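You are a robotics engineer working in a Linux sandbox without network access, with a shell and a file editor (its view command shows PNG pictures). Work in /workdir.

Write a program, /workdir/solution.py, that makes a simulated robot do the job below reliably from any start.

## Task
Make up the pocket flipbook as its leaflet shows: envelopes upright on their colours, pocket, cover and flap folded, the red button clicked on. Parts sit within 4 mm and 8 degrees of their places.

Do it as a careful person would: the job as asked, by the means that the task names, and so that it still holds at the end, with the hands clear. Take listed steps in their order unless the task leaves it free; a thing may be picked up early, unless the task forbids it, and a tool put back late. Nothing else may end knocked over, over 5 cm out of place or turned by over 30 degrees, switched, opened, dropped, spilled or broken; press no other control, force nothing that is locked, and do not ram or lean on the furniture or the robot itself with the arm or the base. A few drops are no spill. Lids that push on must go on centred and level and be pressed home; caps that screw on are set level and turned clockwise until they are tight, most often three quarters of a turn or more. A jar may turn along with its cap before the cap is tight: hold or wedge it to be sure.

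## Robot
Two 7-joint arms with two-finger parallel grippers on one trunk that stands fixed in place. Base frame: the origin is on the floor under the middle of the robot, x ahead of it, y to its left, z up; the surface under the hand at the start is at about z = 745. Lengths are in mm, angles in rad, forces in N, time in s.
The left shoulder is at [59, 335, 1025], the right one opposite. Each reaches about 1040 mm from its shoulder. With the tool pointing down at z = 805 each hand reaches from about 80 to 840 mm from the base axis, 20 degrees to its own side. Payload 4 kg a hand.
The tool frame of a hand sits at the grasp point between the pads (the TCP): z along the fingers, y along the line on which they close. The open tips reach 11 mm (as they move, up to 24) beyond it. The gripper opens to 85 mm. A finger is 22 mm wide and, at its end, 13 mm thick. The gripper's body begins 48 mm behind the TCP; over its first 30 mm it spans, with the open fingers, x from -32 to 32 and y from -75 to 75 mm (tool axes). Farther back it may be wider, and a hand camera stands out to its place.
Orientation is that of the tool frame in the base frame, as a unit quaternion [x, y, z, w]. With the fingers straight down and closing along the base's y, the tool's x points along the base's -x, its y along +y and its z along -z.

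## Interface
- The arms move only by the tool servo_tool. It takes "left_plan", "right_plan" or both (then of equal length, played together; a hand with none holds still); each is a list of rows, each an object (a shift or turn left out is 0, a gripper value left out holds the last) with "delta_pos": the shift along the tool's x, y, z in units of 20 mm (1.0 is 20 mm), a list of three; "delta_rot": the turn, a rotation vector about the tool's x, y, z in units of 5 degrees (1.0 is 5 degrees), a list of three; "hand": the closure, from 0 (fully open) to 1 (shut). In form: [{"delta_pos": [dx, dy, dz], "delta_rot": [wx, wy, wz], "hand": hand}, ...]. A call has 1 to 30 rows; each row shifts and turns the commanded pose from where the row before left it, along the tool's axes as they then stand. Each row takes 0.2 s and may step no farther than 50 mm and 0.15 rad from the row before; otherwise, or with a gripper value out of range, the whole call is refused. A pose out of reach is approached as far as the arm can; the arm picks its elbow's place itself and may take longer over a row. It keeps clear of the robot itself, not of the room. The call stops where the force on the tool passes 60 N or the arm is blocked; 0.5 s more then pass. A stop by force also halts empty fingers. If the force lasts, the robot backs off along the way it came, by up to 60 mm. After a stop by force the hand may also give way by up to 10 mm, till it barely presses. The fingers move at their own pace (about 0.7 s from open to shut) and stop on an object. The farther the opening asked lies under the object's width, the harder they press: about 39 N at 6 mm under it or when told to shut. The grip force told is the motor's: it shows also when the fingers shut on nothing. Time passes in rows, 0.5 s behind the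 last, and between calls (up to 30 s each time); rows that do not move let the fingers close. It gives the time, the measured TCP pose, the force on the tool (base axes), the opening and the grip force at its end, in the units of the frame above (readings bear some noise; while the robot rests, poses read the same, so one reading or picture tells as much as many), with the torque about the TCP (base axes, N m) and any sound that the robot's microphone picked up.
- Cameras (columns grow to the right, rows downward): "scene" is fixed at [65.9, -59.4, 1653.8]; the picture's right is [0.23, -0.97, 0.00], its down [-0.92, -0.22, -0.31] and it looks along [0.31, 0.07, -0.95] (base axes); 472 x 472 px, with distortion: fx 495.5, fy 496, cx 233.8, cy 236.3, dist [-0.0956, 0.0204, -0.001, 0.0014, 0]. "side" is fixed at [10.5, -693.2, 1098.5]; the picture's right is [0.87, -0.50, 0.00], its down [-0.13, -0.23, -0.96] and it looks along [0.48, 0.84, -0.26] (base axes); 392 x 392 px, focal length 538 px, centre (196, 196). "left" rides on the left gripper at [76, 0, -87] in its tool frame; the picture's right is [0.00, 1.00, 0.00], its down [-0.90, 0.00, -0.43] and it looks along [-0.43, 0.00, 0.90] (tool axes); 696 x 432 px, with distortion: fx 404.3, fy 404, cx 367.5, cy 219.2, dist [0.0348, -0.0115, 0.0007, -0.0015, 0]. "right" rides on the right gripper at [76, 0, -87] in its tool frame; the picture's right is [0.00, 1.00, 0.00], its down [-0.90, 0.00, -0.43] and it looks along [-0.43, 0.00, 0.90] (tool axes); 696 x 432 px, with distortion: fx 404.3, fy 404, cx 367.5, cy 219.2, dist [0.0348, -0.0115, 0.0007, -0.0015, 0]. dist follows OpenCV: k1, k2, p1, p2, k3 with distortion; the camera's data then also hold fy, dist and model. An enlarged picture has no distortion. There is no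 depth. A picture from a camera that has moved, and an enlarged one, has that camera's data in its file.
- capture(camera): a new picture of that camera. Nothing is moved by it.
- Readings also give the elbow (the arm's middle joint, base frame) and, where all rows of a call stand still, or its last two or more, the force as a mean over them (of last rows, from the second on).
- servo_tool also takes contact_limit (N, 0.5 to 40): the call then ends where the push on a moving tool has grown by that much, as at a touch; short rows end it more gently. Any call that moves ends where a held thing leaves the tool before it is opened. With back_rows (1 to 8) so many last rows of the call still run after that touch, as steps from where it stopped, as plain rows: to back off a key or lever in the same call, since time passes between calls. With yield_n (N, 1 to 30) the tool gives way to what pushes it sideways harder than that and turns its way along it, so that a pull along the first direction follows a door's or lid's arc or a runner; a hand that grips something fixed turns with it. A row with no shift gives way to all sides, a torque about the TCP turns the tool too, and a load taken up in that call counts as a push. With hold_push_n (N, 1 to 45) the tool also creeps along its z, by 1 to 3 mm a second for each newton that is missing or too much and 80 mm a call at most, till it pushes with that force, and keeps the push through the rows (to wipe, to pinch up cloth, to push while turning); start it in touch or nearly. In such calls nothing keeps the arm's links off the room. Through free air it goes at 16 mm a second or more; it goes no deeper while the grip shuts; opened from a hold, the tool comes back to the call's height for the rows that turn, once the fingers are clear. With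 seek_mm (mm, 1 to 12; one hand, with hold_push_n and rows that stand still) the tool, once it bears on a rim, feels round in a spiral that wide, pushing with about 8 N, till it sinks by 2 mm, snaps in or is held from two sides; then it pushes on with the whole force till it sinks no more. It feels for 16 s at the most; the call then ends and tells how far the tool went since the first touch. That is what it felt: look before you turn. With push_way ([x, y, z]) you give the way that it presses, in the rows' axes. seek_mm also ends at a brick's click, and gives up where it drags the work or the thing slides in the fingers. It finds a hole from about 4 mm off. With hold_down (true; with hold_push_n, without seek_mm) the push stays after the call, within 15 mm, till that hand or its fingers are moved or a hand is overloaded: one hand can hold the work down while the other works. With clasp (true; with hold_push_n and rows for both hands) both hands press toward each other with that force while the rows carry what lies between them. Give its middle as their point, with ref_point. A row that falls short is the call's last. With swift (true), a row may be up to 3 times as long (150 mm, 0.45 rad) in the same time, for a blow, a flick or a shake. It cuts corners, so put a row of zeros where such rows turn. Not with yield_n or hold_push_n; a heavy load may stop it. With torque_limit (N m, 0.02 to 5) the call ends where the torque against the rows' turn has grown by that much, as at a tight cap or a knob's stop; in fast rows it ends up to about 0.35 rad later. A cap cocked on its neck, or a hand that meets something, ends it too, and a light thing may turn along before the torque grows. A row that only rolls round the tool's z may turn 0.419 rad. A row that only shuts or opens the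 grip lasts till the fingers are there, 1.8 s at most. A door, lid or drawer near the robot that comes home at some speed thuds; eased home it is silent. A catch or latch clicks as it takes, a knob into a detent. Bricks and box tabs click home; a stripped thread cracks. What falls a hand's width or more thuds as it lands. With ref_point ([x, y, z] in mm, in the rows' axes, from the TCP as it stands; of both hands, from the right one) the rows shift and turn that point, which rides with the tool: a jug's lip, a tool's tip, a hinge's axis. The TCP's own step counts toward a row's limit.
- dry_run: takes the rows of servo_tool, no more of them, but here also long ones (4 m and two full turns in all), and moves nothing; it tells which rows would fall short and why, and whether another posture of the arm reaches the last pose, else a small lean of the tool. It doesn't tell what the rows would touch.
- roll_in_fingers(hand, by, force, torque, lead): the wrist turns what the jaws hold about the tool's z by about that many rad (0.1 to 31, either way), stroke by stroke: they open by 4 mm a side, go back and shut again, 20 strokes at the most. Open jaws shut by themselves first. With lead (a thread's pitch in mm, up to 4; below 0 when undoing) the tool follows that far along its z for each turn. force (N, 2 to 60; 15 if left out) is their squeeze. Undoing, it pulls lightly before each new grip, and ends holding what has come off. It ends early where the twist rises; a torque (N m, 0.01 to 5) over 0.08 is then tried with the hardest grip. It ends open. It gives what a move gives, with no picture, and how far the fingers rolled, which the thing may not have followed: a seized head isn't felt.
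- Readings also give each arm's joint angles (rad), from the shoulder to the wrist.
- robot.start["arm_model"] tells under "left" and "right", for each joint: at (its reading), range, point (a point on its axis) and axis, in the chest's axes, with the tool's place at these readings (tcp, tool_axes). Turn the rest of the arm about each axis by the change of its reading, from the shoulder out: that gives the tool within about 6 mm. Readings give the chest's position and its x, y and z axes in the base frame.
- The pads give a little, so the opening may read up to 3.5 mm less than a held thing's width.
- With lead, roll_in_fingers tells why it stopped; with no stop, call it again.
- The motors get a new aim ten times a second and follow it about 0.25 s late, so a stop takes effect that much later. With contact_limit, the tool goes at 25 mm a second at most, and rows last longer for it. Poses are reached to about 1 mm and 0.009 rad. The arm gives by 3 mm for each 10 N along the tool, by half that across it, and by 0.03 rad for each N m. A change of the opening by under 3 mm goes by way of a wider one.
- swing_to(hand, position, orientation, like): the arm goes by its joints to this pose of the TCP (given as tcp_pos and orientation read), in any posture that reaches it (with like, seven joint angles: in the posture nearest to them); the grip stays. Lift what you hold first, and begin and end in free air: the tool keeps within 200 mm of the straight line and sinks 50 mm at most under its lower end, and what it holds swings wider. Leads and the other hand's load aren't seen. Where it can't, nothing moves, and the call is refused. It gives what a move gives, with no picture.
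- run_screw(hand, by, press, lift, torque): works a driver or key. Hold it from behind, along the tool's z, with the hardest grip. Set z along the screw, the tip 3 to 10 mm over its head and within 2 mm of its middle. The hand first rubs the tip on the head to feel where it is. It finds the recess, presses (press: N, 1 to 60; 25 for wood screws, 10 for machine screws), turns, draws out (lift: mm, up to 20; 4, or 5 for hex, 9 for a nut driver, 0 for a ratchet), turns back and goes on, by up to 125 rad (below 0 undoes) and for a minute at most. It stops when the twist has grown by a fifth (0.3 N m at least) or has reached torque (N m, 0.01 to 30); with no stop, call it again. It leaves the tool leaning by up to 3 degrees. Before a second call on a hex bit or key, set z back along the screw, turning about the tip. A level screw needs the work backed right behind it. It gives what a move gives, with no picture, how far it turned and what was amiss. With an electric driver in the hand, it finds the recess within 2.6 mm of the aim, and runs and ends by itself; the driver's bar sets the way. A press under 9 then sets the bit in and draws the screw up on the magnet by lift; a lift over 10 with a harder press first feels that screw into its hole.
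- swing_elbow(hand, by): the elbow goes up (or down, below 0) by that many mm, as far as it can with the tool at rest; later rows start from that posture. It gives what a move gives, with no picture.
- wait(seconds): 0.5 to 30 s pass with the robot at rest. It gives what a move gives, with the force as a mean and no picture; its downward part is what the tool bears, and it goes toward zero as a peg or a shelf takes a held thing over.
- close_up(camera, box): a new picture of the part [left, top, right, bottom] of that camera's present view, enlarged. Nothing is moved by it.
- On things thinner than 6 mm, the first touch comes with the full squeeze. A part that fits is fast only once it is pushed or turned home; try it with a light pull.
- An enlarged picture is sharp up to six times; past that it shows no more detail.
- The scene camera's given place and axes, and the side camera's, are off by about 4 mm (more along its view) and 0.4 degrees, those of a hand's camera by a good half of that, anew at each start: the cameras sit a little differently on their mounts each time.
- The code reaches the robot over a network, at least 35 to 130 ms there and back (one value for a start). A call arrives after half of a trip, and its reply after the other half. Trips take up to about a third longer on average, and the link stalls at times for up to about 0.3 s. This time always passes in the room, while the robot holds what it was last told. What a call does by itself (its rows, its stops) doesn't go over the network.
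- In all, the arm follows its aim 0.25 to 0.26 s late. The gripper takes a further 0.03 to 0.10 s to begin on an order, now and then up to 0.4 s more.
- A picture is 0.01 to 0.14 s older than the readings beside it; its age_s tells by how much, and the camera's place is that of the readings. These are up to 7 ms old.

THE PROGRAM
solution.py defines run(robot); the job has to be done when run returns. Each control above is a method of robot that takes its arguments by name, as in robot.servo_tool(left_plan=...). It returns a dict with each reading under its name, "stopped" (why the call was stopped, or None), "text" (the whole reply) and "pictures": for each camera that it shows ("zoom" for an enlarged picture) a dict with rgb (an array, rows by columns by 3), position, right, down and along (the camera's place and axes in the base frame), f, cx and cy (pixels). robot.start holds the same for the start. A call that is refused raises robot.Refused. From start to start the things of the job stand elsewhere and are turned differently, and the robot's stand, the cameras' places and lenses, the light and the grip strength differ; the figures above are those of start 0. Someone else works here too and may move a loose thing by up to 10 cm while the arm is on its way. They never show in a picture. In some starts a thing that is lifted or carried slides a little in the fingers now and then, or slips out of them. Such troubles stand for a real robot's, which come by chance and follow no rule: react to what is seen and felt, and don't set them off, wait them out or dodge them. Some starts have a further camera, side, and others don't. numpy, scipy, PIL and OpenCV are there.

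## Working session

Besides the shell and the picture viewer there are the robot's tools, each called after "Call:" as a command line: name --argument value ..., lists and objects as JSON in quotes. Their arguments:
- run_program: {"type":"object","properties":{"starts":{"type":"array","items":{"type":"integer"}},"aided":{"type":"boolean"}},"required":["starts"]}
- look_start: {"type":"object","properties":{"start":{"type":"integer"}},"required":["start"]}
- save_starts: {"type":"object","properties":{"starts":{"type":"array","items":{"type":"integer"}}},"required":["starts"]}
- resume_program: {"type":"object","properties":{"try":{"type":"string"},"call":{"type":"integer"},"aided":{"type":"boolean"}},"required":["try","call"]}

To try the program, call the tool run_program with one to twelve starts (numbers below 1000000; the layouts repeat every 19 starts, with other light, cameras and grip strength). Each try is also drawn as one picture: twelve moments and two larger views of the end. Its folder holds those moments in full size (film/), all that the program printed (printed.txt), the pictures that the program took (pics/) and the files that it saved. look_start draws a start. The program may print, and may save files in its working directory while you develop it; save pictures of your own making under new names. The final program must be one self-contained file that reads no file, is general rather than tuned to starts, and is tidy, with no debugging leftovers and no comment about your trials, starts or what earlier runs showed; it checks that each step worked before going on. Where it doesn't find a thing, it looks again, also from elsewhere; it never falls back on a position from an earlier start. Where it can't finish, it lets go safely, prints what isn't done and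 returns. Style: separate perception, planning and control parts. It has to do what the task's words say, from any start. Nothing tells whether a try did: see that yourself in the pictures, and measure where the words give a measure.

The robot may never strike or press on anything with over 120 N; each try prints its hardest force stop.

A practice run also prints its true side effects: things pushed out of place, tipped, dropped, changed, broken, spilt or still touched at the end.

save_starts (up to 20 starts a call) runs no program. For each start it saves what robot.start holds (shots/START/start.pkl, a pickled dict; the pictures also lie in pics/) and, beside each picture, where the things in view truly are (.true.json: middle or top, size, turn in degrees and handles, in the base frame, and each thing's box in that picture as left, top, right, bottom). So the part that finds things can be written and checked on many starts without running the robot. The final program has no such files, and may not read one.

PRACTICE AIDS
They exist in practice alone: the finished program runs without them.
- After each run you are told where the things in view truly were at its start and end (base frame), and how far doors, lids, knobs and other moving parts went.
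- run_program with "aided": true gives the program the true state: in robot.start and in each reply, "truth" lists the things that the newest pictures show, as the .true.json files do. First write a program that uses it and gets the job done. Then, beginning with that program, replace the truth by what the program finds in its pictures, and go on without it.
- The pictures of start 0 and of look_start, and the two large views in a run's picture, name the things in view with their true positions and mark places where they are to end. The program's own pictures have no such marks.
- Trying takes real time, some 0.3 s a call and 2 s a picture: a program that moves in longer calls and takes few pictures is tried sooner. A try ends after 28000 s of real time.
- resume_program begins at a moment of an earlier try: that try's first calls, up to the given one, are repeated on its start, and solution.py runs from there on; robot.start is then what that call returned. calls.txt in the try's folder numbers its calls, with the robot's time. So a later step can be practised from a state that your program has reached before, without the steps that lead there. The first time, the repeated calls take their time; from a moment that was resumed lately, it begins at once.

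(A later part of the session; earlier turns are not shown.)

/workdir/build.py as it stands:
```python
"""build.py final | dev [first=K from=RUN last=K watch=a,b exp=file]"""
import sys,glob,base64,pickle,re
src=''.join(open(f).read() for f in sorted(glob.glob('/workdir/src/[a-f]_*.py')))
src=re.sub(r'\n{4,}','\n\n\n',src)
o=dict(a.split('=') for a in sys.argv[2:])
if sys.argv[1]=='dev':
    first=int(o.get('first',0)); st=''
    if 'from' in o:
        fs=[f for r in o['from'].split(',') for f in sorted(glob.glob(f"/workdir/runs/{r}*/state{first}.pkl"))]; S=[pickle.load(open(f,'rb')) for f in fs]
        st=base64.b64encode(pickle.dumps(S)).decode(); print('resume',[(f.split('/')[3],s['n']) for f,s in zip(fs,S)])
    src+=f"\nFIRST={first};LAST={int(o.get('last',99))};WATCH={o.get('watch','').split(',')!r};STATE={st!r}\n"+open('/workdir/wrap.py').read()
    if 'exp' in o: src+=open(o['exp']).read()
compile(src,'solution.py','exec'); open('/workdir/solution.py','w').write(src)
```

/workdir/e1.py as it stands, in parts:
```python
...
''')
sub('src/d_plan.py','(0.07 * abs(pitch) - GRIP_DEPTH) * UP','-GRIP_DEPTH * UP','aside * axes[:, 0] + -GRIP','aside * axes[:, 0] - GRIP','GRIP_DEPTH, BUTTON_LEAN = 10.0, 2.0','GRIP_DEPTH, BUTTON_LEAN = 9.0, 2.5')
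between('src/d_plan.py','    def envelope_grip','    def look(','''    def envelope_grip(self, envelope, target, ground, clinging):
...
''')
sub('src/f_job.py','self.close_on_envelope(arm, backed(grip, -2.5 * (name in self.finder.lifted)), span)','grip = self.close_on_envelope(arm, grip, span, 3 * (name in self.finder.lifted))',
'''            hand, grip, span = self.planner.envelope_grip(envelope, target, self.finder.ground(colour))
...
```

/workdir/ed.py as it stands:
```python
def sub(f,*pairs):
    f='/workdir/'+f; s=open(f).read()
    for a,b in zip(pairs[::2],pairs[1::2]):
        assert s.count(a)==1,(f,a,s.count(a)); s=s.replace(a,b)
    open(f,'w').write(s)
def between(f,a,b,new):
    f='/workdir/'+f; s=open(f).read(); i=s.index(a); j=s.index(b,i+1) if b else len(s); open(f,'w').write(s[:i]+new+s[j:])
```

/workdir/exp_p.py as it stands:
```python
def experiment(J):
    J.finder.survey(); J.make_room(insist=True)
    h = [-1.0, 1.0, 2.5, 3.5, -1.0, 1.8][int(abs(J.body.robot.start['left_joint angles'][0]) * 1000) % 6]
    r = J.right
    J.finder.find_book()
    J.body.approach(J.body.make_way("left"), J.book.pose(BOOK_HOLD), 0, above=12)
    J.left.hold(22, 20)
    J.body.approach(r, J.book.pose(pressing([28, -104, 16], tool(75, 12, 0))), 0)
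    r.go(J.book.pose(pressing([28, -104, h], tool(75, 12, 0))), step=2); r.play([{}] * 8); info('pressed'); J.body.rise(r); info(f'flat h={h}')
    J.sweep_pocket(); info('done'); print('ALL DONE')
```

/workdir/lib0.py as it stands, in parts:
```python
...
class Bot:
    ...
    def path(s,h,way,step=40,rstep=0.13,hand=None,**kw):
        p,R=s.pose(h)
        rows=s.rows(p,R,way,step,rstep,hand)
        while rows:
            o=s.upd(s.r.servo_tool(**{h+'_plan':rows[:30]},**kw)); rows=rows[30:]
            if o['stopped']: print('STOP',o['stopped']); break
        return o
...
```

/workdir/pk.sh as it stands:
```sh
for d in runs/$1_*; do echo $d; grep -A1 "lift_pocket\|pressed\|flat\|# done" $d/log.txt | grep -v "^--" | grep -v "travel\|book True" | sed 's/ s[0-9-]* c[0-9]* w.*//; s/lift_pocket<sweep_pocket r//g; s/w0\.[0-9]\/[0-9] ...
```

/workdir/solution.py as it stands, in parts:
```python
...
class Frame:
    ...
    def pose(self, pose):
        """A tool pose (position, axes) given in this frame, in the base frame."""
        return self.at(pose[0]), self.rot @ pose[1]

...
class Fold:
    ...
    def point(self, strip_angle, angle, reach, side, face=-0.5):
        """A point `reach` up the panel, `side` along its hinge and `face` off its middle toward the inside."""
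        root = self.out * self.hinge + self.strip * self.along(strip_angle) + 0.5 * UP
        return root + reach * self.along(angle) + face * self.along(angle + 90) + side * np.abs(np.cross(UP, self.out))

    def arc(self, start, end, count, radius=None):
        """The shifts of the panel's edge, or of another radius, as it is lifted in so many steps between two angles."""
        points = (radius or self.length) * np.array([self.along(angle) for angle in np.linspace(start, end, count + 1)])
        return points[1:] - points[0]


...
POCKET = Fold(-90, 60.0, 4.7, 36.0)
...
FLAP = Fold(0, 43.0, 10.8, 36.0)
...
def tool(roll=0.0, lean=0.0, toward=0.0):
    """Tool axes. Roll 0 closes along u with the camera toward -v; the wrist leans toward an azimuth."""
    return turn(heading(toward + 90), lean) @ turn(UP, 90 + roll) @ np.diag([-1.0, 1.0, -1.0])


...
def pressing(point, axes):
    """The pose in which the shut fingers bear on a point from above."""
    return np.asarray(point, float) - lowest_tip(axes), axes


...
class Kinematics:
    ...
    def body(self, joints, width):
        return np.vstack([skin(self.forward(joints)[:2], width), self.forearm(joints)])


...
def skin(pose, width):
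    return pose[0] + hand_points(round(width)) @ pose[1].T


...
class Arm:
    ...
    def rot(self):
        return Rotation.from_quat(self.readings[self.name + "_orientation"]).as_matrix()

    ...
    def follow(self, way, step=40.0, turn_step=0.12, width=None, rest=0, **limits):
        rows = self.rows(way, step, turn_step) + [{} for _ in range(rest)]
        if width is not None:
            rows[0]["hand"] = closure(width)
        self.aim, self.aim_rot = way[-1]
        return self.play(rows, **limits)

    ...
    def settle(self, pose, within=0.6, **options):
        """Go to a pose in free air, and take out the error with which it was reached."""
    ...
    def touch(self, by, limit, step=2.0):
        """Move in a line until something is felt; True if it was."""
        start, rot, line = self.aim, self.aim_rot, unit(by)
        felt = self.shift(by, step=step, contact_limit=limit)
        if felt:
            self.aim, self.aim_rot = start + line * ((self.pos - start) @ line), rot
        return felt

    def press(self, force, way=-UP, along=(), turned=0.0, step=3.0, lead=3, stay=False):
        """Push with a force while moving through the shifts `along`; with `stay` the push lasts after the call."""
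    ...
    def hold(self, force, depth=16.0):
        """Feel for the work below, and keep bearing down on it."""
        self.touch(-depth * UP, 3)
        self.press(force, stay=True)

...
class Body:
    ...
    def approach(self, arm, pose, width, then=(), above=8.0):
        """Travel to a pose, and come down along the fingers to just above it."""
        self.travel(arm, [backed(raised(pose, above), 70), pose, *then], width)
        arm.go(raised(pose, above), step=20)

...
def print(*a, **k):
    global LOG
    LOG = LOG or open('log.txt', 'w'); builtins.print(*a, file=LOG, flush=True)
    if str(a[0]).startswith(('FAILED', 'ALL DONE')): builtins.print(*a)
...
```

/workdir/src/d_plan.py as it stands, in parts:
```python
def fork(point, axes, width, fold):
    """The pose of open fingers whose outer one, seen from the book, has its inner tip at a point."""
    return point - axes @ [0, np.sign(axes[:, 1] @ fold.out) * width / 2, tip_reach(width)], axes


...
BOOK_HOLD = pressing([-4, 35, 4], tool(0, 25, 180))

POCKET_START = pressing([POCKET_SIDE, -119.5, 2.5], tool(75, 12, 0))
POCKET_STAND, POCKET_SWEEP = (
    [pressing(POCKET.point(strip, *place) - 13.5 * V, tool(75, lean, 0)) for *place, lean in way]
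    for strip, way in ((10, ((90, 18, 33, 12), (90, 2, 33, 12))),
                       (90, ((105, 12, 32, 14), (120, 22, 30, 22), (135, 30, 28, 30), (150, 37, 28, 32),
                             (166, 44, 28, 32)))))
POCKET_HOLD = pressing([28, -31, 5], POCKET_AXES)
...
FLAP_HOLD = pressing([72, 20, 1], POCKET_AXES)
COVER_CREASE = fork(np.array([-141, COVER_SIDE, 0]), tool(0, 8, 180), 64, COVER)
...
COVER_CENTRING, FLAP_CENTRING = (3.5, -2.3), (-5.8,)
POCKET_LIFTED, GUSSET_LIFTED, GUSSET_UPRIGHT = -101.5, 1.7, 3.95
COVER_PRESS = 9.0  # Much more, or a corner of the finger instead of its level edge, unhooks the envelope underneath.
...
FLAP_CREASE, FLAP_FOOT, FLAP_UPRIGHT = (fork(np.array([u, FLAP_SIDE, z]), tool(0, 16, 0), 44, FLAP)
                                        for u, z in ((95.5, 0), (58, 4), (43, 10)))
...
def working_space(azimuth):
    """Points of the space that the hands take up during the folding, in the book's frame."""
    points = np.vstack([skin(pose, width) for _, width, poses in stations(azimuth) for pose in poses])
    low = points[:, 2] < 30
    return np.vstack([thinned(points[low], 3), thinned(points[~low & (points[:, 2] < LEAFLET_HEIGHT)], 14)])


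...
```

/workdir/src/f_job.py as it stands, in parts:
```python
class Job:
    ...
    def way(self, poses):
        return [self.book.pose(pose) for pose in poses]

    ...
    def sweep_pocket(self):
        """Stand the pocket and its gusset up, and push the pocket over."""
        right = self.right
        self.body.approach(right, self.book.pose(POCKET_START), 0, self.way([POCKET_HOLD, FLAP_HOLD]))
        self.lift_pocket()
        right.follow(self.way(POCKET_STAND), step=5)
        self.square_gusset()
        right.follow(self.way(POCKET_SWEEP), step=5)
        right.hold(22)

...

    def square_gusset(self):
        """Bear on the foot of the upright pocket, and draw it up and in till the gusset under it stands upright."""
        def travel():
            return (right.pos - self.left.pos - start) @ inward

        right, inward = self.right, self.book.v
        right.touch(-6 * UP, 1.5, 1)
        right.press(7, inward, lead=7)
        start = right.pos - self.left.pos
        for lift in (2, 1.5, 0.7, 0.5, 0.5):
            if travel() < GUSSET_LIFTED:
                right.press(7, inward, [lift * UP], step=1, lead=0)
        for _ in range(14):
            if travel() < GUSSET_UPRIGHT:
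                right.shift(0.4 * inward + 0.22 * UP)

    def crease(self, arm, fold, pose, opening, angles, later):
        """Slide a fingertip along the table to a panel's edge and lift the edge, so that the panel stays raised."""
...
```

Call:
run_program --starts '[1,2,5,6,7,9]' --aided true

```text
start 1: the program ran to its end; ended at 260 s after 110 calls; force stops 0; side effects: folio is still touched; picture: runs/105_start1/film.png
truly, at the start (base frame, mm): scored flipbook middle [380.0, -39.0, 755.0], turned -78.0 degrees; hook-backed envelope middle [354.0, 173.0, 759.0], turned -82.0 degrees; hook-backed envelope middle [367.0, -174.0, 759.0], turned -81.0 degrees; hook-backed envelope middle [452.0, -160.0, 759.0], turned -81.0 degrees; hook-backed envelope middle [269.0, 162.0, 759.0], turned -82.0 degrees; closure button middle [488.0, -29.0, 751.0], turned -103.0 degrees; pocket flipbook leaflet middle [643.0, 15.0, 878.0], turned -89.0 degrees; tall fir half middle [531.0, 310.0, 797.0], turned -90.0 degrees; window wall middle [469.0, 330.0, 780.0], turned -90.0 degrees; envelope rest middle [409.0, -167.0, 751.0], turned 9.0 degrees; snowy roof middle [372.0, 298.0, 775.0], turned -90.0 degrees; scored flipbook cover middle [362.0, 52.0, 751.0], turned to 6.9 degrees (shut 90.0, open 0.0); gable wall middle [531.0, 394.0, 806.0], turned -90.0 degrees; scored flipbook closure flap middle [395.0, -108.0, 752.0], turned to 22.0 degrees (shut 90.0, open 0.0); envelope rest middle [312.0, 168.0, 751.0], turned 8.0 degrees; scored flipbook spine middle [371.0, 8.0, 746.0], turned to -0.0 degrees (shut 90.0, open 0.0)
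truly, at the end (base frame, mm): scored flipbook middle [378.0, -27.0, 755.0], turned -87.0 degrees; hook-backed envelope middle [354.0, 173.0, 759.0], turned -82.0 degrees; hook-backed envelope middle [367.0, -174.0, 759.0], turned -81.0 degrees; hook-backed envelope middle [452.0, -160.0, 759.0], turned -81.0 degrees; hook-backed envelope middle [269.0, 162.0, 759.0], turned -82.0 degrees; closure button middle [488.0, -29.0, 751.0], turned -103.0 degrees; scored flipbook wing middle [381.0, -75.0, 746.0], turned to 0.9 degrees (shut 90.0, open 0.0); scored flipbook gusset middle [315.0, -30.0, 746.0], turned to 1.2 degrees (shut 90.0, open 0.0); scored flipbook pocket middle [299.0, -43.0, 748.0], turned to 6.8 degrees (shut 90.0, open 0.0); scored flipbook closure flap middle [382.0, -97.0, 753.0], turned to 22.0 degrees (shut 90.0, open 0.0); scored flipbook spine middle [375.0, 21.0, 746.0], turned to 0.5 degrees (shut 90.0, open 0.0); scored flipbook cover middle [372.0, 67.0, 751.0], turned to 6.5 degrees (shut 90.0, open 0.0); envelope rest middle [409.0, -167.0, 751.0], turned 9.0 degrees; envelope rest middle [312.0, 168.0, 751.0], turned 8.0 degrees; pocket flipbook leaflet middle [643.0, 15.0, 878.0], turned -89.0 degrees; snowy roof middle [372.0, 298.0, 775.0], turned -90.0 degrees
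truly, parts that move: scored flipbook cover turns from 90 (shut) to 0 (open) degrees: 6.9 at the start, 6.5 to 6.9 on the way, 6.5 at the end; scored flipbook closure flap turns from 90 (shut) to 0 (open) degrees: 22 at the start, 22 to 22 on the way, 22 at the end; scored flipbook spine turns from 90 (shut) to 0 (open) degrees: -0 at the start, -0 to 0.5 on the way, 0.5 at the end; scored flipbook gusset turns from 90 (shut) to 0 (open) degrees: -0 at the start, -0.5 to 1.2 on the way, 1.2 at the end; scored flipbook pocket turns from 90 (shut) to 0 (open) degrees: 20 at the start, 0.1 to 20 on the way, 6.8 at the end; scored flipbook wing turns from 90 (shut) to 0 (open) degrees: -0 at the start, -0 to 0.9 on the way, 0.9 at the end
ALL DONE

start 2: the program ran to its end; ended at 302 s after 131 calls; force stops 0; side effects: folio is still touched; picture: runs/105_start2/film.png
truly, at the start (base frame, mm): scored flipbook middle [360.0, -34.0, 755.0], turned -102.0 degrees; hook-backed envelope middle [371.0, 179.0, 759.0], turned -90.0 degrees; hook-backed envelope middle [322.0, -186.0, 759.0], turned -90.0 degrees; hook-backed envelope middle [408.0, -186.0, 759.0], turned -90.0 degrees; hook-backed envelope middle [285.0, 180.0, 759.0], turned -90.0 degrees; closure button middle [268.0, -116.0, 751.0], turned 43.0 degrees; tall fir half middle [531.0, 310.0, 797.0], turned -90.0 degrees; pocket flipbook leaflet middle [570.0, -16.0, 878.0], turned -95.0 degrees; window wall middle [469.0, 330.0, 780.0], turned -90.0 degrees; envelope rest middle [365.0, -186.0, 751.0], turned 0.0 degrees; gable wall middle [531.0, 394.0, 806.0], turned -90.0 degrees; snowy roof middle [372.0, 298.0, 775.0], turned -90.0 degrees; scored flipbook closure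 flap middle [345.0, -102.0, 752.0], turned to 22.0 degrees (shut 90.0, open 0.0); scored flipbook wing middle [350.0, -81.0, 746.0], turned to -0.0 degrees (shut 90.0, open 0.0); short fir half middle [469.0, 414.0, 785.0], turned -90.0 degrees; envelope rest middle [328.0, 179.0, 751.0], turned 0.0 degrees
truly, at the end (base frame, mm): scored flipbook middle [363.0, -37.0, 755.0], turned -97.0 degrees; hook-backed envelope middle [371.0, 179.0, 759.0], turned -90.0 degrees; hook-backed envelope middle [322.0, -186.0, 759.0], turned -90.0 degrees; hook-backed envelope middle [408.0, -186.0, 759.0], turned -90.0 degrees; hook-backed envelope middle [285.0, 180.0, 759.0], turned -90.0 degrees; closure button middle [457.0, 120.0, 751.0], turned 43.0 degrees; scored flipbook wing middle [358.0, -85.0, 746.0], turned to 1.0 degrees (shut 90.0, open 0.0); scored flipbook gusset middle [301.0, -30.0, 746.0], turned to 1.3 degrees (shut 90.0, open 0.0); scored flipbook closure flap middle [355.0, -107.0, 753.0], turned to 22.0 degrees (shut 90.0, open 0.0); scored flipbook pocket middle [283.0, -39.0, 748.0], turned to 6.7 degrees (shut 90.0, open 0.0); scored flipbook spine middle [369.0, 10.0, 746.0], turned to 0.5 degrees (shut 90.0, open 0.0); scored flipbook cover middle [374.0, 56.0, 751.0], turned to 6.8 degrees (shut 90.0, open 0.0); envelope rest middle [365.0, -186.0, 751.0], turned 0.0 degrees; pocket flipbook leaflet middle [570.0, -16.0, 878.0], turned -95.0 degrees; envelope rest middle [328.0, 179.0, 751.0], turned 0.0 degrees; snowy roof middle [372.0, 298.0, 775.0], turned -90.0 degrees
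truly, parts that move: scored flipbook closure flap turns from 90 (shut) to 0 (open) degrees: 22 at the start, 22 to 22 on the way, 22 at the end; scored flipbook wing turns from 90 (shut) to 0 (open) degrees: -0 at the start, -0 to 1 on the way, 1 at the end; scored flipbook spine turns from 90 (shut) to 0 (open) degrees: -0 at the start, -0 to 0.5 on the way, 0.5 at the end; scored flipbook cover turns from 90 (shut) to 0 (open) degrees: 6.9 at the start, 6.8 to 6.9 on the way, 6.8 at the end; scored flipbook gusset turns from 90 (shut) to 0 (open) degrees: -0 at the start, -0.3 to 1.3 on the way, 1.3 at the end; scored flipbook pocket turns from 90 (shut) to 0 (open) degrees: 20 at the start, 0.1 to 20 on the way, 6.7 at the end
ALL DONE

start 5: the program ran to its end; ended at 204 s after 101 calls; force stops 0; side effects: folio is still touched; picture: runs/105_start5/film.png
truly, at the start (base frame, mm): scored flipbook middle [381.0, -38.0, 755.0], turned -96.0 degrees; hook-backed envelope middle [412.0, 212.0, 759.0], turned -87.0 degrees; hook-backed envelope middle [297.0, -158.0, 759.0], turned -106.0 degrees; hook-backed envelope middle [379.0, -182.0, 759.0], turned -106.0 degrees; hook-backed envelope middle [326.0, 207.0, 759.0], turned -87.0 degrees; closure button middle [276.0, 118.0, 751.0], turned 149.0 degrees; pocket flipbook leaflet middle [608.0, 22.0, 878.0], turned -77.0 degrees; envelope rest middle [369.0, 210.0, 751.0], turned 3.0 degrees; scored flipbook cover middle [391.0, 55.0, 751.0], turned to 6.9 degrees (shut 90.0, open 0.0); snowy roof middle [372.0, 298.0, 775.0], turned -90.0 degrees; tall fir half middle [531.0, 310.0, 797.0], turned -90.0 degrees; window wall middle [469.0, 330.0, 780.0], turned -90.0 degrees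; scored flipbook spine middle [386.0, 9.0, 746.0], turned to -0.0 degrees (shut 90.0, open 0.0); envelope rest middle [338.0, -170.0, 751.0], turned -16.0 degrees; scored flipbook closure flap middle [374.0, -108.0, 752.0], turned to 22.0 degrees (shut 90.0, open 0.0); gable wall middle [531.0, 394.0, 806.0], turned -90.0 degrees
truly, at the end (base frame, mm): scored flipbook middle [384.0, -29.0, 755.0], turned -96.0 degrees; hook-backed envelope middle [412.0, 212.0, 759.0], turned -87.0 degrees; hook-backed envelope middle [297.0, -158.0, 759.0], turned -106.0 degrees; hook-backed envelope middle [379.0, -182.0, 759.0], turned -106.0 degrees; hook-backed envelope middle [326.0, 207.0, 759.0], turned -87.0 degrees; closure button middle [276.0, 118.0, 751.0], turned 149.0 degrees; scored flipbook wing middle [378.0, -77.0, 746.0], turned to 0.9 degrees (shut 90.0, open 0.0); scored flipbook gusset middle [322.0, -22.0, 746.0], turned to 1.1 degrees (shut 90.0, open 0.0); scored flipbook pocket middle [303.0, -31.0, 748.0], turned to 6.9 degrees (shut 90.0, open 0.0); scored flipbook closure flap middle [376.0, -99.0, 753.0], turned to 22.0 degrees (shut 90.0, open 0.0); scored flipbook spine middle [389.0, 19.0, 746.0], turned to 0.5 degrees (shut 90.0, open 0.0); scored flipbook cover middle [394.0, 64.0, 751.0], turned to 6.7 degrees (shut 90.0, open 0.0); envelope rest middle [338.0, -170.0, 751.0], turned -16.0 degrees; pocket flipbook leaflet middle [608.0, 22.0, 878.0], turned -77.0 degrees; envelope rest middle [369.0, 210.0, 751.0], turned 3.0 degrees; snowy roof middle [372.0, 298.0, 775.0], turned -90.0 degrees
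truly, parts that move: scored flipbook cover turns from 90 (shut) to 0 (open) degrees: 6.9 at the start, 6.7 to 6.9 on the way, 6.7 at the end; scored flipbook spine turns from 90 (shut) to 0 (open) degrees: -0 at the start, -0 to 0.5 on the way, 0.5 at the end; scored flipbook closure flap turns from 90 (shut) to 0 (open) degrees: 22 at the start, 22 to 22 on the way, 22 at the end; scored flipbook gusset turns from 90 (shut) to 0 (open) degrees: -0 at the start, -0.5 to 1.1 on the way, 1.1 at the end; scored flipbook pocket turns from 90 (shut) to 0 (open) degrees: 20 at the start, 0.2 to 20 on the way, 6.9 at the end; scored flipbook wing turns from 90 (shut) to 0 (open) degrees: -0 at the start, -0 to 0.9 on the way, 0.9 at the end
ALL DONE

start 6: the program ran to its end; ended at 207 s after 109 calls; force stops 0; side effects: folio is still touched; picture: runs/105_start6/film.png
truly, at the start (base frame, mm): scored flipbook middle [456.0, 78.0, 755.0], turned -67.0 degrees; hook-backed envelope middle [435.0, 290.0, 759.0], turned -93.0 degrees; hook-backed envelope middle [393.0, -70.0, 759.0], turned -85.0 degrees; hook-backed envelope middle [478.0, -63.0, 759.0], turned -85.0 degrees; hook-backed envelope middle [349.0, 294.0, 759.0], turned -93.0 degrees; closure button middle [369.0, -136.0, 751.0], turned 19.0 degrees; envelope rest middle [435.0, -66.0, 751.0], turned 5.0 degrees; scored flipbook pocket middle [388.0, 37.0, 751.0], turned to 20.0 degrees (shut 90.0, open 0.0); snowy roof middle [422.0, 398.0, 775.0], turned -90.0 degrees; scored flipbook gusset middle [399.0, 54.0, 746.0], turned to -0.0 degrees (shut 90.0, open 0.0); scored flipbook closure flap middle [483.0, 13.0, 752.0], turned to 22.0 degrees (shut 90.0, open 0.0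); window wall middle [519.0, 430.0, 780.0], turned -90.0 degrees; scored flipbook wing middle [475.0, 33.0, 746.0], turned to -0.0 degrees (shut 90.0, open 0.0); envelope rest middle [392.0, 292.0, 751.0], turned -3.0 degrees; tall fir half middle [581.0, 410.0, 797.0], turned -90.0 degrees; battery tea light middle [320.0, 405.0, 763.0], turned -90.0 degrees
truly, at the end (base frame, mm): scored flipbook middle [457.0, 85.0, 755.0], turned -68.0 degrees; hook-backed envelope middle [435.0, 290.0, 759.0], turned -93.0 degrees; hook-backed envelope middle [393.0, -70.0, 759.0], turned -85.0 degrees; hook-backed envelope middle [478.0, -63.0, 759.0], turned -85.0 degrees; hook-backed envelope middle [349.0, 294.0, 759.0], turned -93.0 degrees; closure button middle [501.0, 196.0, 751.0], turned 19.0 degrees; scored flipbook gusset middle [399.0, 61.0, 746.0], turned to 1.2 degrees (shut 90.0, open 0.0); scored flipbook wing middle [475.0, 40.0, 746.0], turned to 0.8 degrees (shut 90.0, open 0.0); scored flipbook pocket middle [387.0, 44.0, 748.0], turned to 7.8 degrees (shut 90.0, open 0.0); scored flipbook spine middle [438.0, 129.0, 746.0], turned to 0.5 degrees (shut 90.0, open 0.0); scored flipbook closure flap middle [483.0, 20.0, 753.0], turned to 22.0 degrees (shut 90.0, open 0.0); scored flipbook cover middle [421.0, 171.0, 751.0], turned to 6.7 degrees (shut 90.0, open 0.0); envelope rest middle [435.0, -66.0, 751.0], turned 5.0 degrees; envelope rest middle [392.0, 292.0, 751.0], turned -3.0 degrees; pocket flipbook leaflet middle [714.0, 133.0, 878.0], turned -92.0 degrees; snowy roof middle [422.0, 398.0, 775.0], turned -90.0 degrees
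truly, parts that move: scored flipbook pocket turns from 90 (shut) to 0 (open) degrees: 20 at the start, 0.3 to 31 on the way, 7.8 at the end; scored flipbook gusset turns from 90 (shut) to 0 (open) degrees: -0 at the start, -0.7 to 5.6 on the way, 1.2 at the end; scored flipbook closure flap turns from 90 (shut) to 0 (open) degrees: 22 at the start, 22 to 22 on the way, 22 at the end; scored flipbook wing turns from 90 (shut) to 0 (open) degrees: -0 at the start, -0 to 0.8 on the way, 0.8 at the end; scored flipbook spine turns from 90 (shut) to 0 (open) degrees: -0 at the start, -0 to 0.5 on the way, 0.5 at the end; scored flipbook cover turns from 90 (shut) to 0 (open) degrees: 6.9 at the start, 6.7 to 6.9 on the way, 6.7 at the end
ALL DONE

start 7: the program ran to its end; ended at 183 s after 112 calls; force stops 0; side effects: folio is still touched; picture: runs/105_start7/film.png
truly, at the start (base frame, mm): scored flipbook middle [372.0, 70.0, 755.0], turned -110.0 degrees; hook-backed envelope middle [348.0, 257.0, 759.0], turned -77.0 degrees; hook-backed envelope middle [298.0, -104.0, 759.0], turned -111.0 degrees; hook-backed envelope middle [378.0, -136.0, 759.0], turned -111.0 degrees; hook-backed envelope middle [265.0, 237.0, 759.0], turned -77.0 degrees; closure button middle [504.0, -165.0, 751.0], turned -15.0 degrees; window wall middle [469.0, 380.0, 780.0], turned -90.0 degrees; tall fir half middle [531.0, 360.0, 797.0], turned -90.0 degrees; snowy roof middle [372.0, 348.0, 775.0], turned -90.0 degrees; gable wall middle [531.0, 444.0, 806.0], turned -90.0 degrees; short fir half middle [469.0, 464.0, 785.0], turned -90.0 degrees; envelope rest middle [338.0, -120.0, 751.0], turned -21.0 degrees; scored flipbook closure flap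 middle [348.0, 4.0, 752.0], turned to 22.0 degrees (shut 90.0, open 0.0); envelope rest middle [307.0, 247.0, 751.0], turned 13.0 degrees; scored flipbook wing middle [355.0, 25.0, 746.0], turned to -0.0 degrees (shut 90.0, open 0.0); pocket flipbook leaflet middle [661.0, 51.0, 878.0], turned -89.0 degrees
truly, at the end (base frame, mm): scored flipbook middle [372.0, 70.0, 755.0], turned -110.0 degrees; hook-backed envelope middle [348.0, 257.0, 759.0], turned -77.0 degrees; hook-backed envelope middle [298.0, -104.0, 759.0], turned -111.0 degrees; hook-backed envelope middle [378.0, -136.0, 759.0], turned -111.0 degrees; hook-backed envelope middle [265.0, 237.0, 759.0], turned -77.0 degrees; closure button middle [483.0, 120.0, 751.0], turned -14.0 degrees; scored flipbook wing middle [355.0, 24.0, 746.0], turned to 0.9 degrees (shut 90.0, open 0.0); scored flipbook gusset middle [314.0, 92.0, 746.0], turned to 1.2 degrees (shut 90.0, open 0.0); scored flipbook pocket middle [294.0, 87.0, 748.0], turned to 7.0 degrees (shut 90.0, open 0.0); scored flipbook closure flap middle [348.0, 4.0, 753.0], turned to 22.0 degrees (shut 90.0, open 0.0); scored flipbook spine middle [389.0, 115.0, 746.0], turned to 0.5 degrees (shut 90.0, open 0.0); scored flipbook cover middle [404.0, 157.0, 751.0], turned to 6.8 degrees (shut 90.0, open 0.0); envelope rest middle [338.0, -120.0, 751.0], turned -21.0 degrees; envelope rest middle [307.0, 247.0, 751.0], turned 13.0 degrees; pocket flipbook leaflet middle [661.0, 51.0, 878.0], turned -89.0 degrees; snowy roof middle [372.0, 348.0, 775.0], turned -90.0 degrees
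truly, parts that move: scored flipbook closure flap turns from 90 (shut) to 0 (open) degrees: 22 at the start, 22 to 22 on the way, 22 at the end; scored flipbook wing turns from 90 (shut) to 0 (open) degrees: -0 at the start, -0 to 0.9 on the way, 0.9 at the end; scored flipbook spine turns from 90 (shut) to 0 (open) degrees: -0 at the start, -0 to 0.5 on the way, 0.5 at the end; scored flipbook cover turns from 90 (shut) to 0 (open) degrees: 6.9 at the start, 6.8 to 6.9 on the way, 6.8 at the end; scored flipbook gusset turns from 90 (shut) to 0 (open) degrees: -0 at the start, -0.4 to 1.2 on the way, 1.2 at the end; scored flipbook pocket turns from 90 (shut) to 0 (open) degrees: 20 at the start, 0.2 to 20 on the way, 7 at the end
ALL DONE

start 9: the program ran to its end; ended at 224 s after 103 calls; force stops 0; side effects: folio is still touched; picture: runs/105_start9/film.png
truly, at the start (base frame, mm): scored flipbook middle [387.0, 105.0, 755.0], turned -99.0 degrees; hook-backed envelope middle [418.0, 290.0, 759.0], turned -99.0 degrees; hook-backed envelope middle [325.0, -104.0, 759.0], turned -74.0 degrees; hook-backed envelope middle [408.0, -80.0, 759.0], turned -74.0 degrees; hook-backed envelope middle [333.0, 304.0, 759.0], turned -99.0 degrees; closure button middle [489.0, 64.0, 751.0], turned -100.0 degrees; snowy roof middle [422.0, 398.0, 775.0], turned -90.0 degrees; scored flipbook closure flap middle [376.0, 35.0, 752.0], turned to 22.0 degrees (shut 90.0, open 0.0); window wall middle [519.0, 430.0, 780.0], turned -90.0 degrees; envelope rest middle [366.0, -92.0, 751.0], turned 16.0 degrees; scored flipbook wing middle [379.0, 57.0, 746.0], turned to -0.0 degrees (shut 90.0, open 0.0); short fir half middle [519.0, 514.0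, 785.0], turned -90.0 degrees; gable wall middle [581.0, 494.0, 806.0], turned -90.0 degrees; tall fir half middle [581.0, 410.0, 797.0], turned -90.0 degrees; scored flipbook pocket middle [307.0, 105.0, 751.0], turned to 20.0 degrees (shut 90.0, open 0.0); battery tea light middle [320.0, 405.0, 763.0], turned -90.0 degrees
truly, at the end (base frame, mm): scored flipbook middle [387.0, 99.0, 755.0], turned -99.0 degrees; hook-backed envelope middle [418.0, 290.0, 759.0], turned -99.0 degrees; hook-backed envelope middle [325.0, -104.0, 759.0], turned -74.0 degrees; hook-backed envelope middle [408.0, -80.0, 759.0], turned -74.0 degrees; hook-backed envelope middle [333.0, 304.0, 759.0], turned -99.0 degrees; closure button middle [489.0, 64.0, 751.0], turned -100.0 degrees; scored flipbook wing middle [380.0, 51.0, 746.0], turned to 0.9 degrees (shut 90.0, open 0.0); scored flipbook gusset middle [325.0, 108.0, 746.0], turned to 1.2 degrees (shut 90.0, open 0.0); scored flipbook pocket middle [307.0, 99.0, 748.0], turned to 7.3 degrees (shut 90.0, open 0.0); scored flipbook closure flap middle [377.0, 29.0, 753.0], turned to 22.0 degrees (shut 90.0, open 0.0); scored flipbook spine middle [394.0, 146.0, 746.0], turned to 0.5 degrees (shut 90.0, open 0.0); scored flipbook cover middle [401.0, 191.0, 751.0], turned to 6.6 degrees (shut 90.0, open 0.0); envelope rest middle [366.0, -92.0, 751.0], turned 16.0 degrees; envelope rest middle [376.0, 297.0, 751.0], turned -9.0 degrees; pocket flipbook leaflet middle [666.0, 77.0, 878.0], turned -85.0 degrees; snowy roof middle [422.0, 398.0, 775.0], turned -90.0 degrees
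truly, parts that move: scored flipbook closure flap turns from 90 (shut) to 0 (open) degrees: 22 at the start, 22 to 22 on the way, 22 at the end; scored flipbook wing turns from 90 (shut) to 0 (open) degrees: -0 at the start, -0 to 0.9 on the way, 0.9 at the end; scored flipbook pocket turns from 90 (shut) to 0 (open) degrees: 20 at the start, 0.2 to 20 on the way, 7.3 at the end; scored flipbook gusset turns from 90 (shut) to 0 (open) degrees: -0 at the start, -0.4 to 1.2 on the way, 1.2 at the end; scored flipbook cover turns from 90 (shut) to 0 (open) degrees: 6.9 at the start, 6.6 to 6.9 on the way, 6.6 at the end; scored flipbook spine turns from 90 (shut) to 0 (open) degrees: -0 at the start, -0 to 0.5 on the way, 0.5 at the end
ALL DONE
```

```bash
cd /workdir && sh pk.sh 105
```

```text
runs/105_start1
 # pressed g-0 p0 # flat h=-1.0 g-0 p7 73 touch False [ 31.7 -103.1 3.2] F [-0. -0. -0.] # touch g-0 p2 76 follow False [ 32.4 -119.4 7.9] F [ 0. -1. -0.] # follow g-0 p7 79 touch True [ 32.6 -119.5 0.5] F [0. 0. 0.] # touch g-0 p7 82 press [ 32.6 -113.1 0.5] F [0. 0. 1.] # press g-0 p7 85 press [ 33. -99. 14.7] F [0. 0. 1.] # press g-0 p7 # done g1 p7 ALL DONE
runs/105_start2
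 # pressed g-0 p0 # flat h=1.8 g-0 p7 94 touch False [ 33.7 -104.2 2.3] F [-0. -1. -1.] # touch g-0 p1 97 follow False [ 33.1 -120.9 6.9] F [ 1. -0. -0.] # follow g-0 p7 100 touch True [ 33.3 -119.6 0.7] F [ 0. -0. -1.] # touch g-0 p7 103 press [ 33.3 -113.3 0.5] F [-0. 0. 0.] # press g-0 p7 106 press [ 33.6 -99.8 14.8] F [-0. 0. -0.] # press g-0 p7 # done g1 p7 ALL DONE
runs/105_start5
 # pressed g-0 p0 # flat h=1.0 g-0 p8 61 touch False [ 34.6 -103.3 2.2] F [-0. 0. 0.] # touch g-0 p1 64 follow False [ 33.8 -120.4 7.8] F [-0. 0. 0.] # follow g-0 p7 67 touch True [ 33.3 -119.5 0.6] F [-0. -1. 0.] # touch g-0 p7 70 press [ 33. -114.7 0.6] F [-0. -2. 4.] # press g-0 p7 73 press [ 33.4 -102.5 14.8] F [ 1. -1. 1.] # press g-0 p7 76 press [ 33. -88.6 21.8] F [ 0. -1. -1.] # press g-0 p7 # done g1 p7 ALL DONE
runs/105_start6
 # pressed g-1 p4 # flat h=3.5 g-0 p11 78 touch True [ 33.1 -109.2 2.9] F [-1. -0. 0.] # touch g-0 p11 81 press [ 33.2 -101.6 18.5] F [ 1. -3. 2.] # press g6 p31 84 press [ 33.5 -96.2 25.7] F [-1. 0. -1.] # press g-0 p14 # done g1 p8 ALL DONE
runs/105_start7
 # pressed g-0 p0 # flat h=1.0 g-0 p8 72 touch False [ 32.7 -102.4 3.1] F [0. 0. 1.] # touch g-0 p2 75 follow False [ 33.3 -118.9 7.4] F [0. 0. 0.] # follow g-0 p7 78 touch True [ 33.1 -119.7 0.4] F [ 0. 0. -0.] # touch g-0 p7 81 press [ 33.5 -114.2 0.5] F [-0. -1. 2.] # press g-0 p7 84 press [ 33. -102.7 14.7] F [ 0. -1. -1.] # press g-0 p7 87 press [ 33.4 -88.2 21.6] F [0. 1. 0.] # press g-0 p7 # done g1 p7 ALL DONE
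runs/105_start9
 # pressed g-0 p1 # flat h=1.0 g-0 p8 63 touch False [ 33.5 -104.5 2.7] F [-1. -1. 0.] # touch g-0 p3 66 follow False [ 34.1 -120.6 7.7] F [ 0. -1. 0.] # follow g-0 p8 69 touch True [ 33.9 -119.5 0.4] F [-0. -1. 0.] # touch g-0 p8 72 press [ 34.4 -115.1 0.6] F [-0. -2. 2.] # press g-0 p8 75 press [ 33.9 -103.4 13.7] F [ 1. -0. 0.] # press g-0 p8 78 press [ 34.3 -89.3 21.7] F [-0. 1. -0.] # press g-0 p8 # done g1 p7 ALL DONE
```

```bash
cd /workdir && cat > /tmp/e.py <<'EOF'
from ed import *
s = open('src/f_job.py').read()
a = s.index('        """Stand the pocket and its gusset up, and push the pocket over."""')
b = s.index('    def square_gusset(self):')
s = s[:a] + '''        """Stand the pocket and its gusset up, and push it over. One that lies too flat is creased first."""
        right = self.right
        if not self.lift_pocket():
            self.crease(right, POCKET, POCKET_CREASE, 24, (8, 65), [POCKET_HOLD, FLAP_HOLD])
            self.lift_pocket()
        right.follow(self.way(POCKET_STAND), step=5)
        self.square_gusset()
        right.follow(self.way(POCKET_SWEEP), step=5)
        right.hold(22)

    def lift_pocket(self):
        """Lift the pocket's edge with the side of a fingertip; True if the edge was felt and gave way as it rose."""
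        book, right = self.book, self.right
        self.body.approach(right, book.pose(POCKET_START), 0, self.way([POCKET_HOLD, FLAP_HOLD]))
        right.settle(book.pose(POCKET_START), step=4)
        if not right.touch(16 * book.v, 2, 1):
            return False
        edge = right.pos
        right.press(2.5, book.v, POCKET.arc(20, 50, 3) @ book.rot.T, lead=2)
        return (right.pos - edge) @ book.v > POCKET_LIFTED

''' + s[b:]
open('src/f_job.py', 'w').write(s)
sub('src/d_plan.py', 'POCKET_LIFTED, GUSSET_LIFTED, GUSSET_UPRIGHT = -101.5,', 'POCKET_LIFTED, GUSSET_LIFTED, GUSSET_UPRIGHT = 8.7,')
sub('src/d_plan.py', 'POCKET_START = pressing(', 'POCKET_CREASE = fork(np.array([28, -106.5, 0]), tool(90, 8, 270), 24, POCKET)\nPOCKET_START = pressing(')
EOF
PYTHONPATH=. python /tmp/e.py; python build.py final; cat > /tmp/c.py <<'EOF'
import sys; sys.path.insert(0,'/workdir')
from solution import *
L=cKDTree(skin(BOOK_HOLD,0))
for sh in [np.zeros(3), 10*V]+[10*V+a for a in POCKET.arc(8,65,4)]+[25*V+POCKET.arc(8,65,4)[-1]]:
    P=skin((POCKET_CREASE[0]+sh,POCKET_CREASE[1]),24); print(sh.round(), L.query(P)[0].min().round(1))
print(L.query(skin(POCKET_START,0))[0].min(), [L.query(skin(p,0))[0].min().round() for p in POCKET_STAND+POCKET_SWEEP])
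W=cKDTree(working_space(-90)); P=skin(POCKET_CREASE,24); d=W.query(P)[0]
for lo,hi in ((0,30),(30,80),(80,250)):
    m=(P[:,2]>=lo)&(P[:,2]<hi); print(lo,hi,d[m].max().round(), P[m].min(0).round(), P[m].max(0).round())
P=skin(POCKET_START,0)
for lo,hi in ((0,30),(30,80),(80,250)):
    m=(P[:,2]>=lo)&(P[:,2]<hi); print(lo,hi, P[m].min(0).round(), P[m].max(0).round())
print(COVER_CREASE[0], FLAP_CREASE[0], POCKET_CREASE[0], POCKET.point(0,7,36,28,0), FLAP.point(0,7,36,0,0))
EOF
python /tmp/c.py
```

```text
[0. 0. 0.] 26.4
[ 0. 10.  0.] 16.5
[-0. 12.  9.] 14.6
[-0. 17. 16.] 12.2
[-0. 23. 23.] 11.0
[-0. 30. 28.] 12.4
[-0. 45. 28.] 3.9
38.44842702255916 [np.float64(27.0), np.float64(24.0), np.float64(20.0), np.float64(14.0), np.float64(13.0), np.float64(14.0), np.float64(13.0)]
0 30 32.0 [  13. -144.    0.] [ 42. -71.  30.]
30 80 20.0 [   9. -181.   30.] [ 47. -28.  80.]
80 250 43.0 [ -27. -182.   80.] [128. -30. 250.]
0 30 [  12. -139.    2.] [  43. -108.   30.]
30 80 [   3. -200.   30.] [ 73. -47.  80.]
80 250 [ -11. -200.   80.] [152. -47. 250.]
[-111.7972675    30.           22.14125043] [ 80.39356497 -22.          27.13261641] [ 28.         -97.91094996  25.10929185] [  28.         -100.43166146    4.88729636] [89.53166146  0.          4.88729636]
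```

```bash
cd /workdir && sed -i 's/\[-1.0, 1.0, 2.5, 3.5, -1.0, 1.8\]/[-1.0, 1.0, 3.0, 3.5, 4.5, 4.0]/' exp_p.py && python build.py dev watch=lift_pocket,sweep_pocket,crease exp=exp_p.py; sed -i 's/lift_pocket\\|pressed/lift_pocket\\|crease\\|pressed/; s/cut -c1-620/cut -c1-900/' pk.sh; cat pk.sh
```

```text
for d in runs/$1_*; do echo $d; grep -A1 "lift_pocket\|crease\|pressed\|flat\|# done" $d/log.txt | grep -v "^--" | grep -v "travel\|book True" | sed 's/ s[0-9-]* c[0-9]* w.*//; s/lift_pocket<sweep_pocket r//g; s/w0\.[0-9]\/[0-9]*//g' | paste -sd' ' | sed 's/  */ /g' | cut -c1-900; done
```

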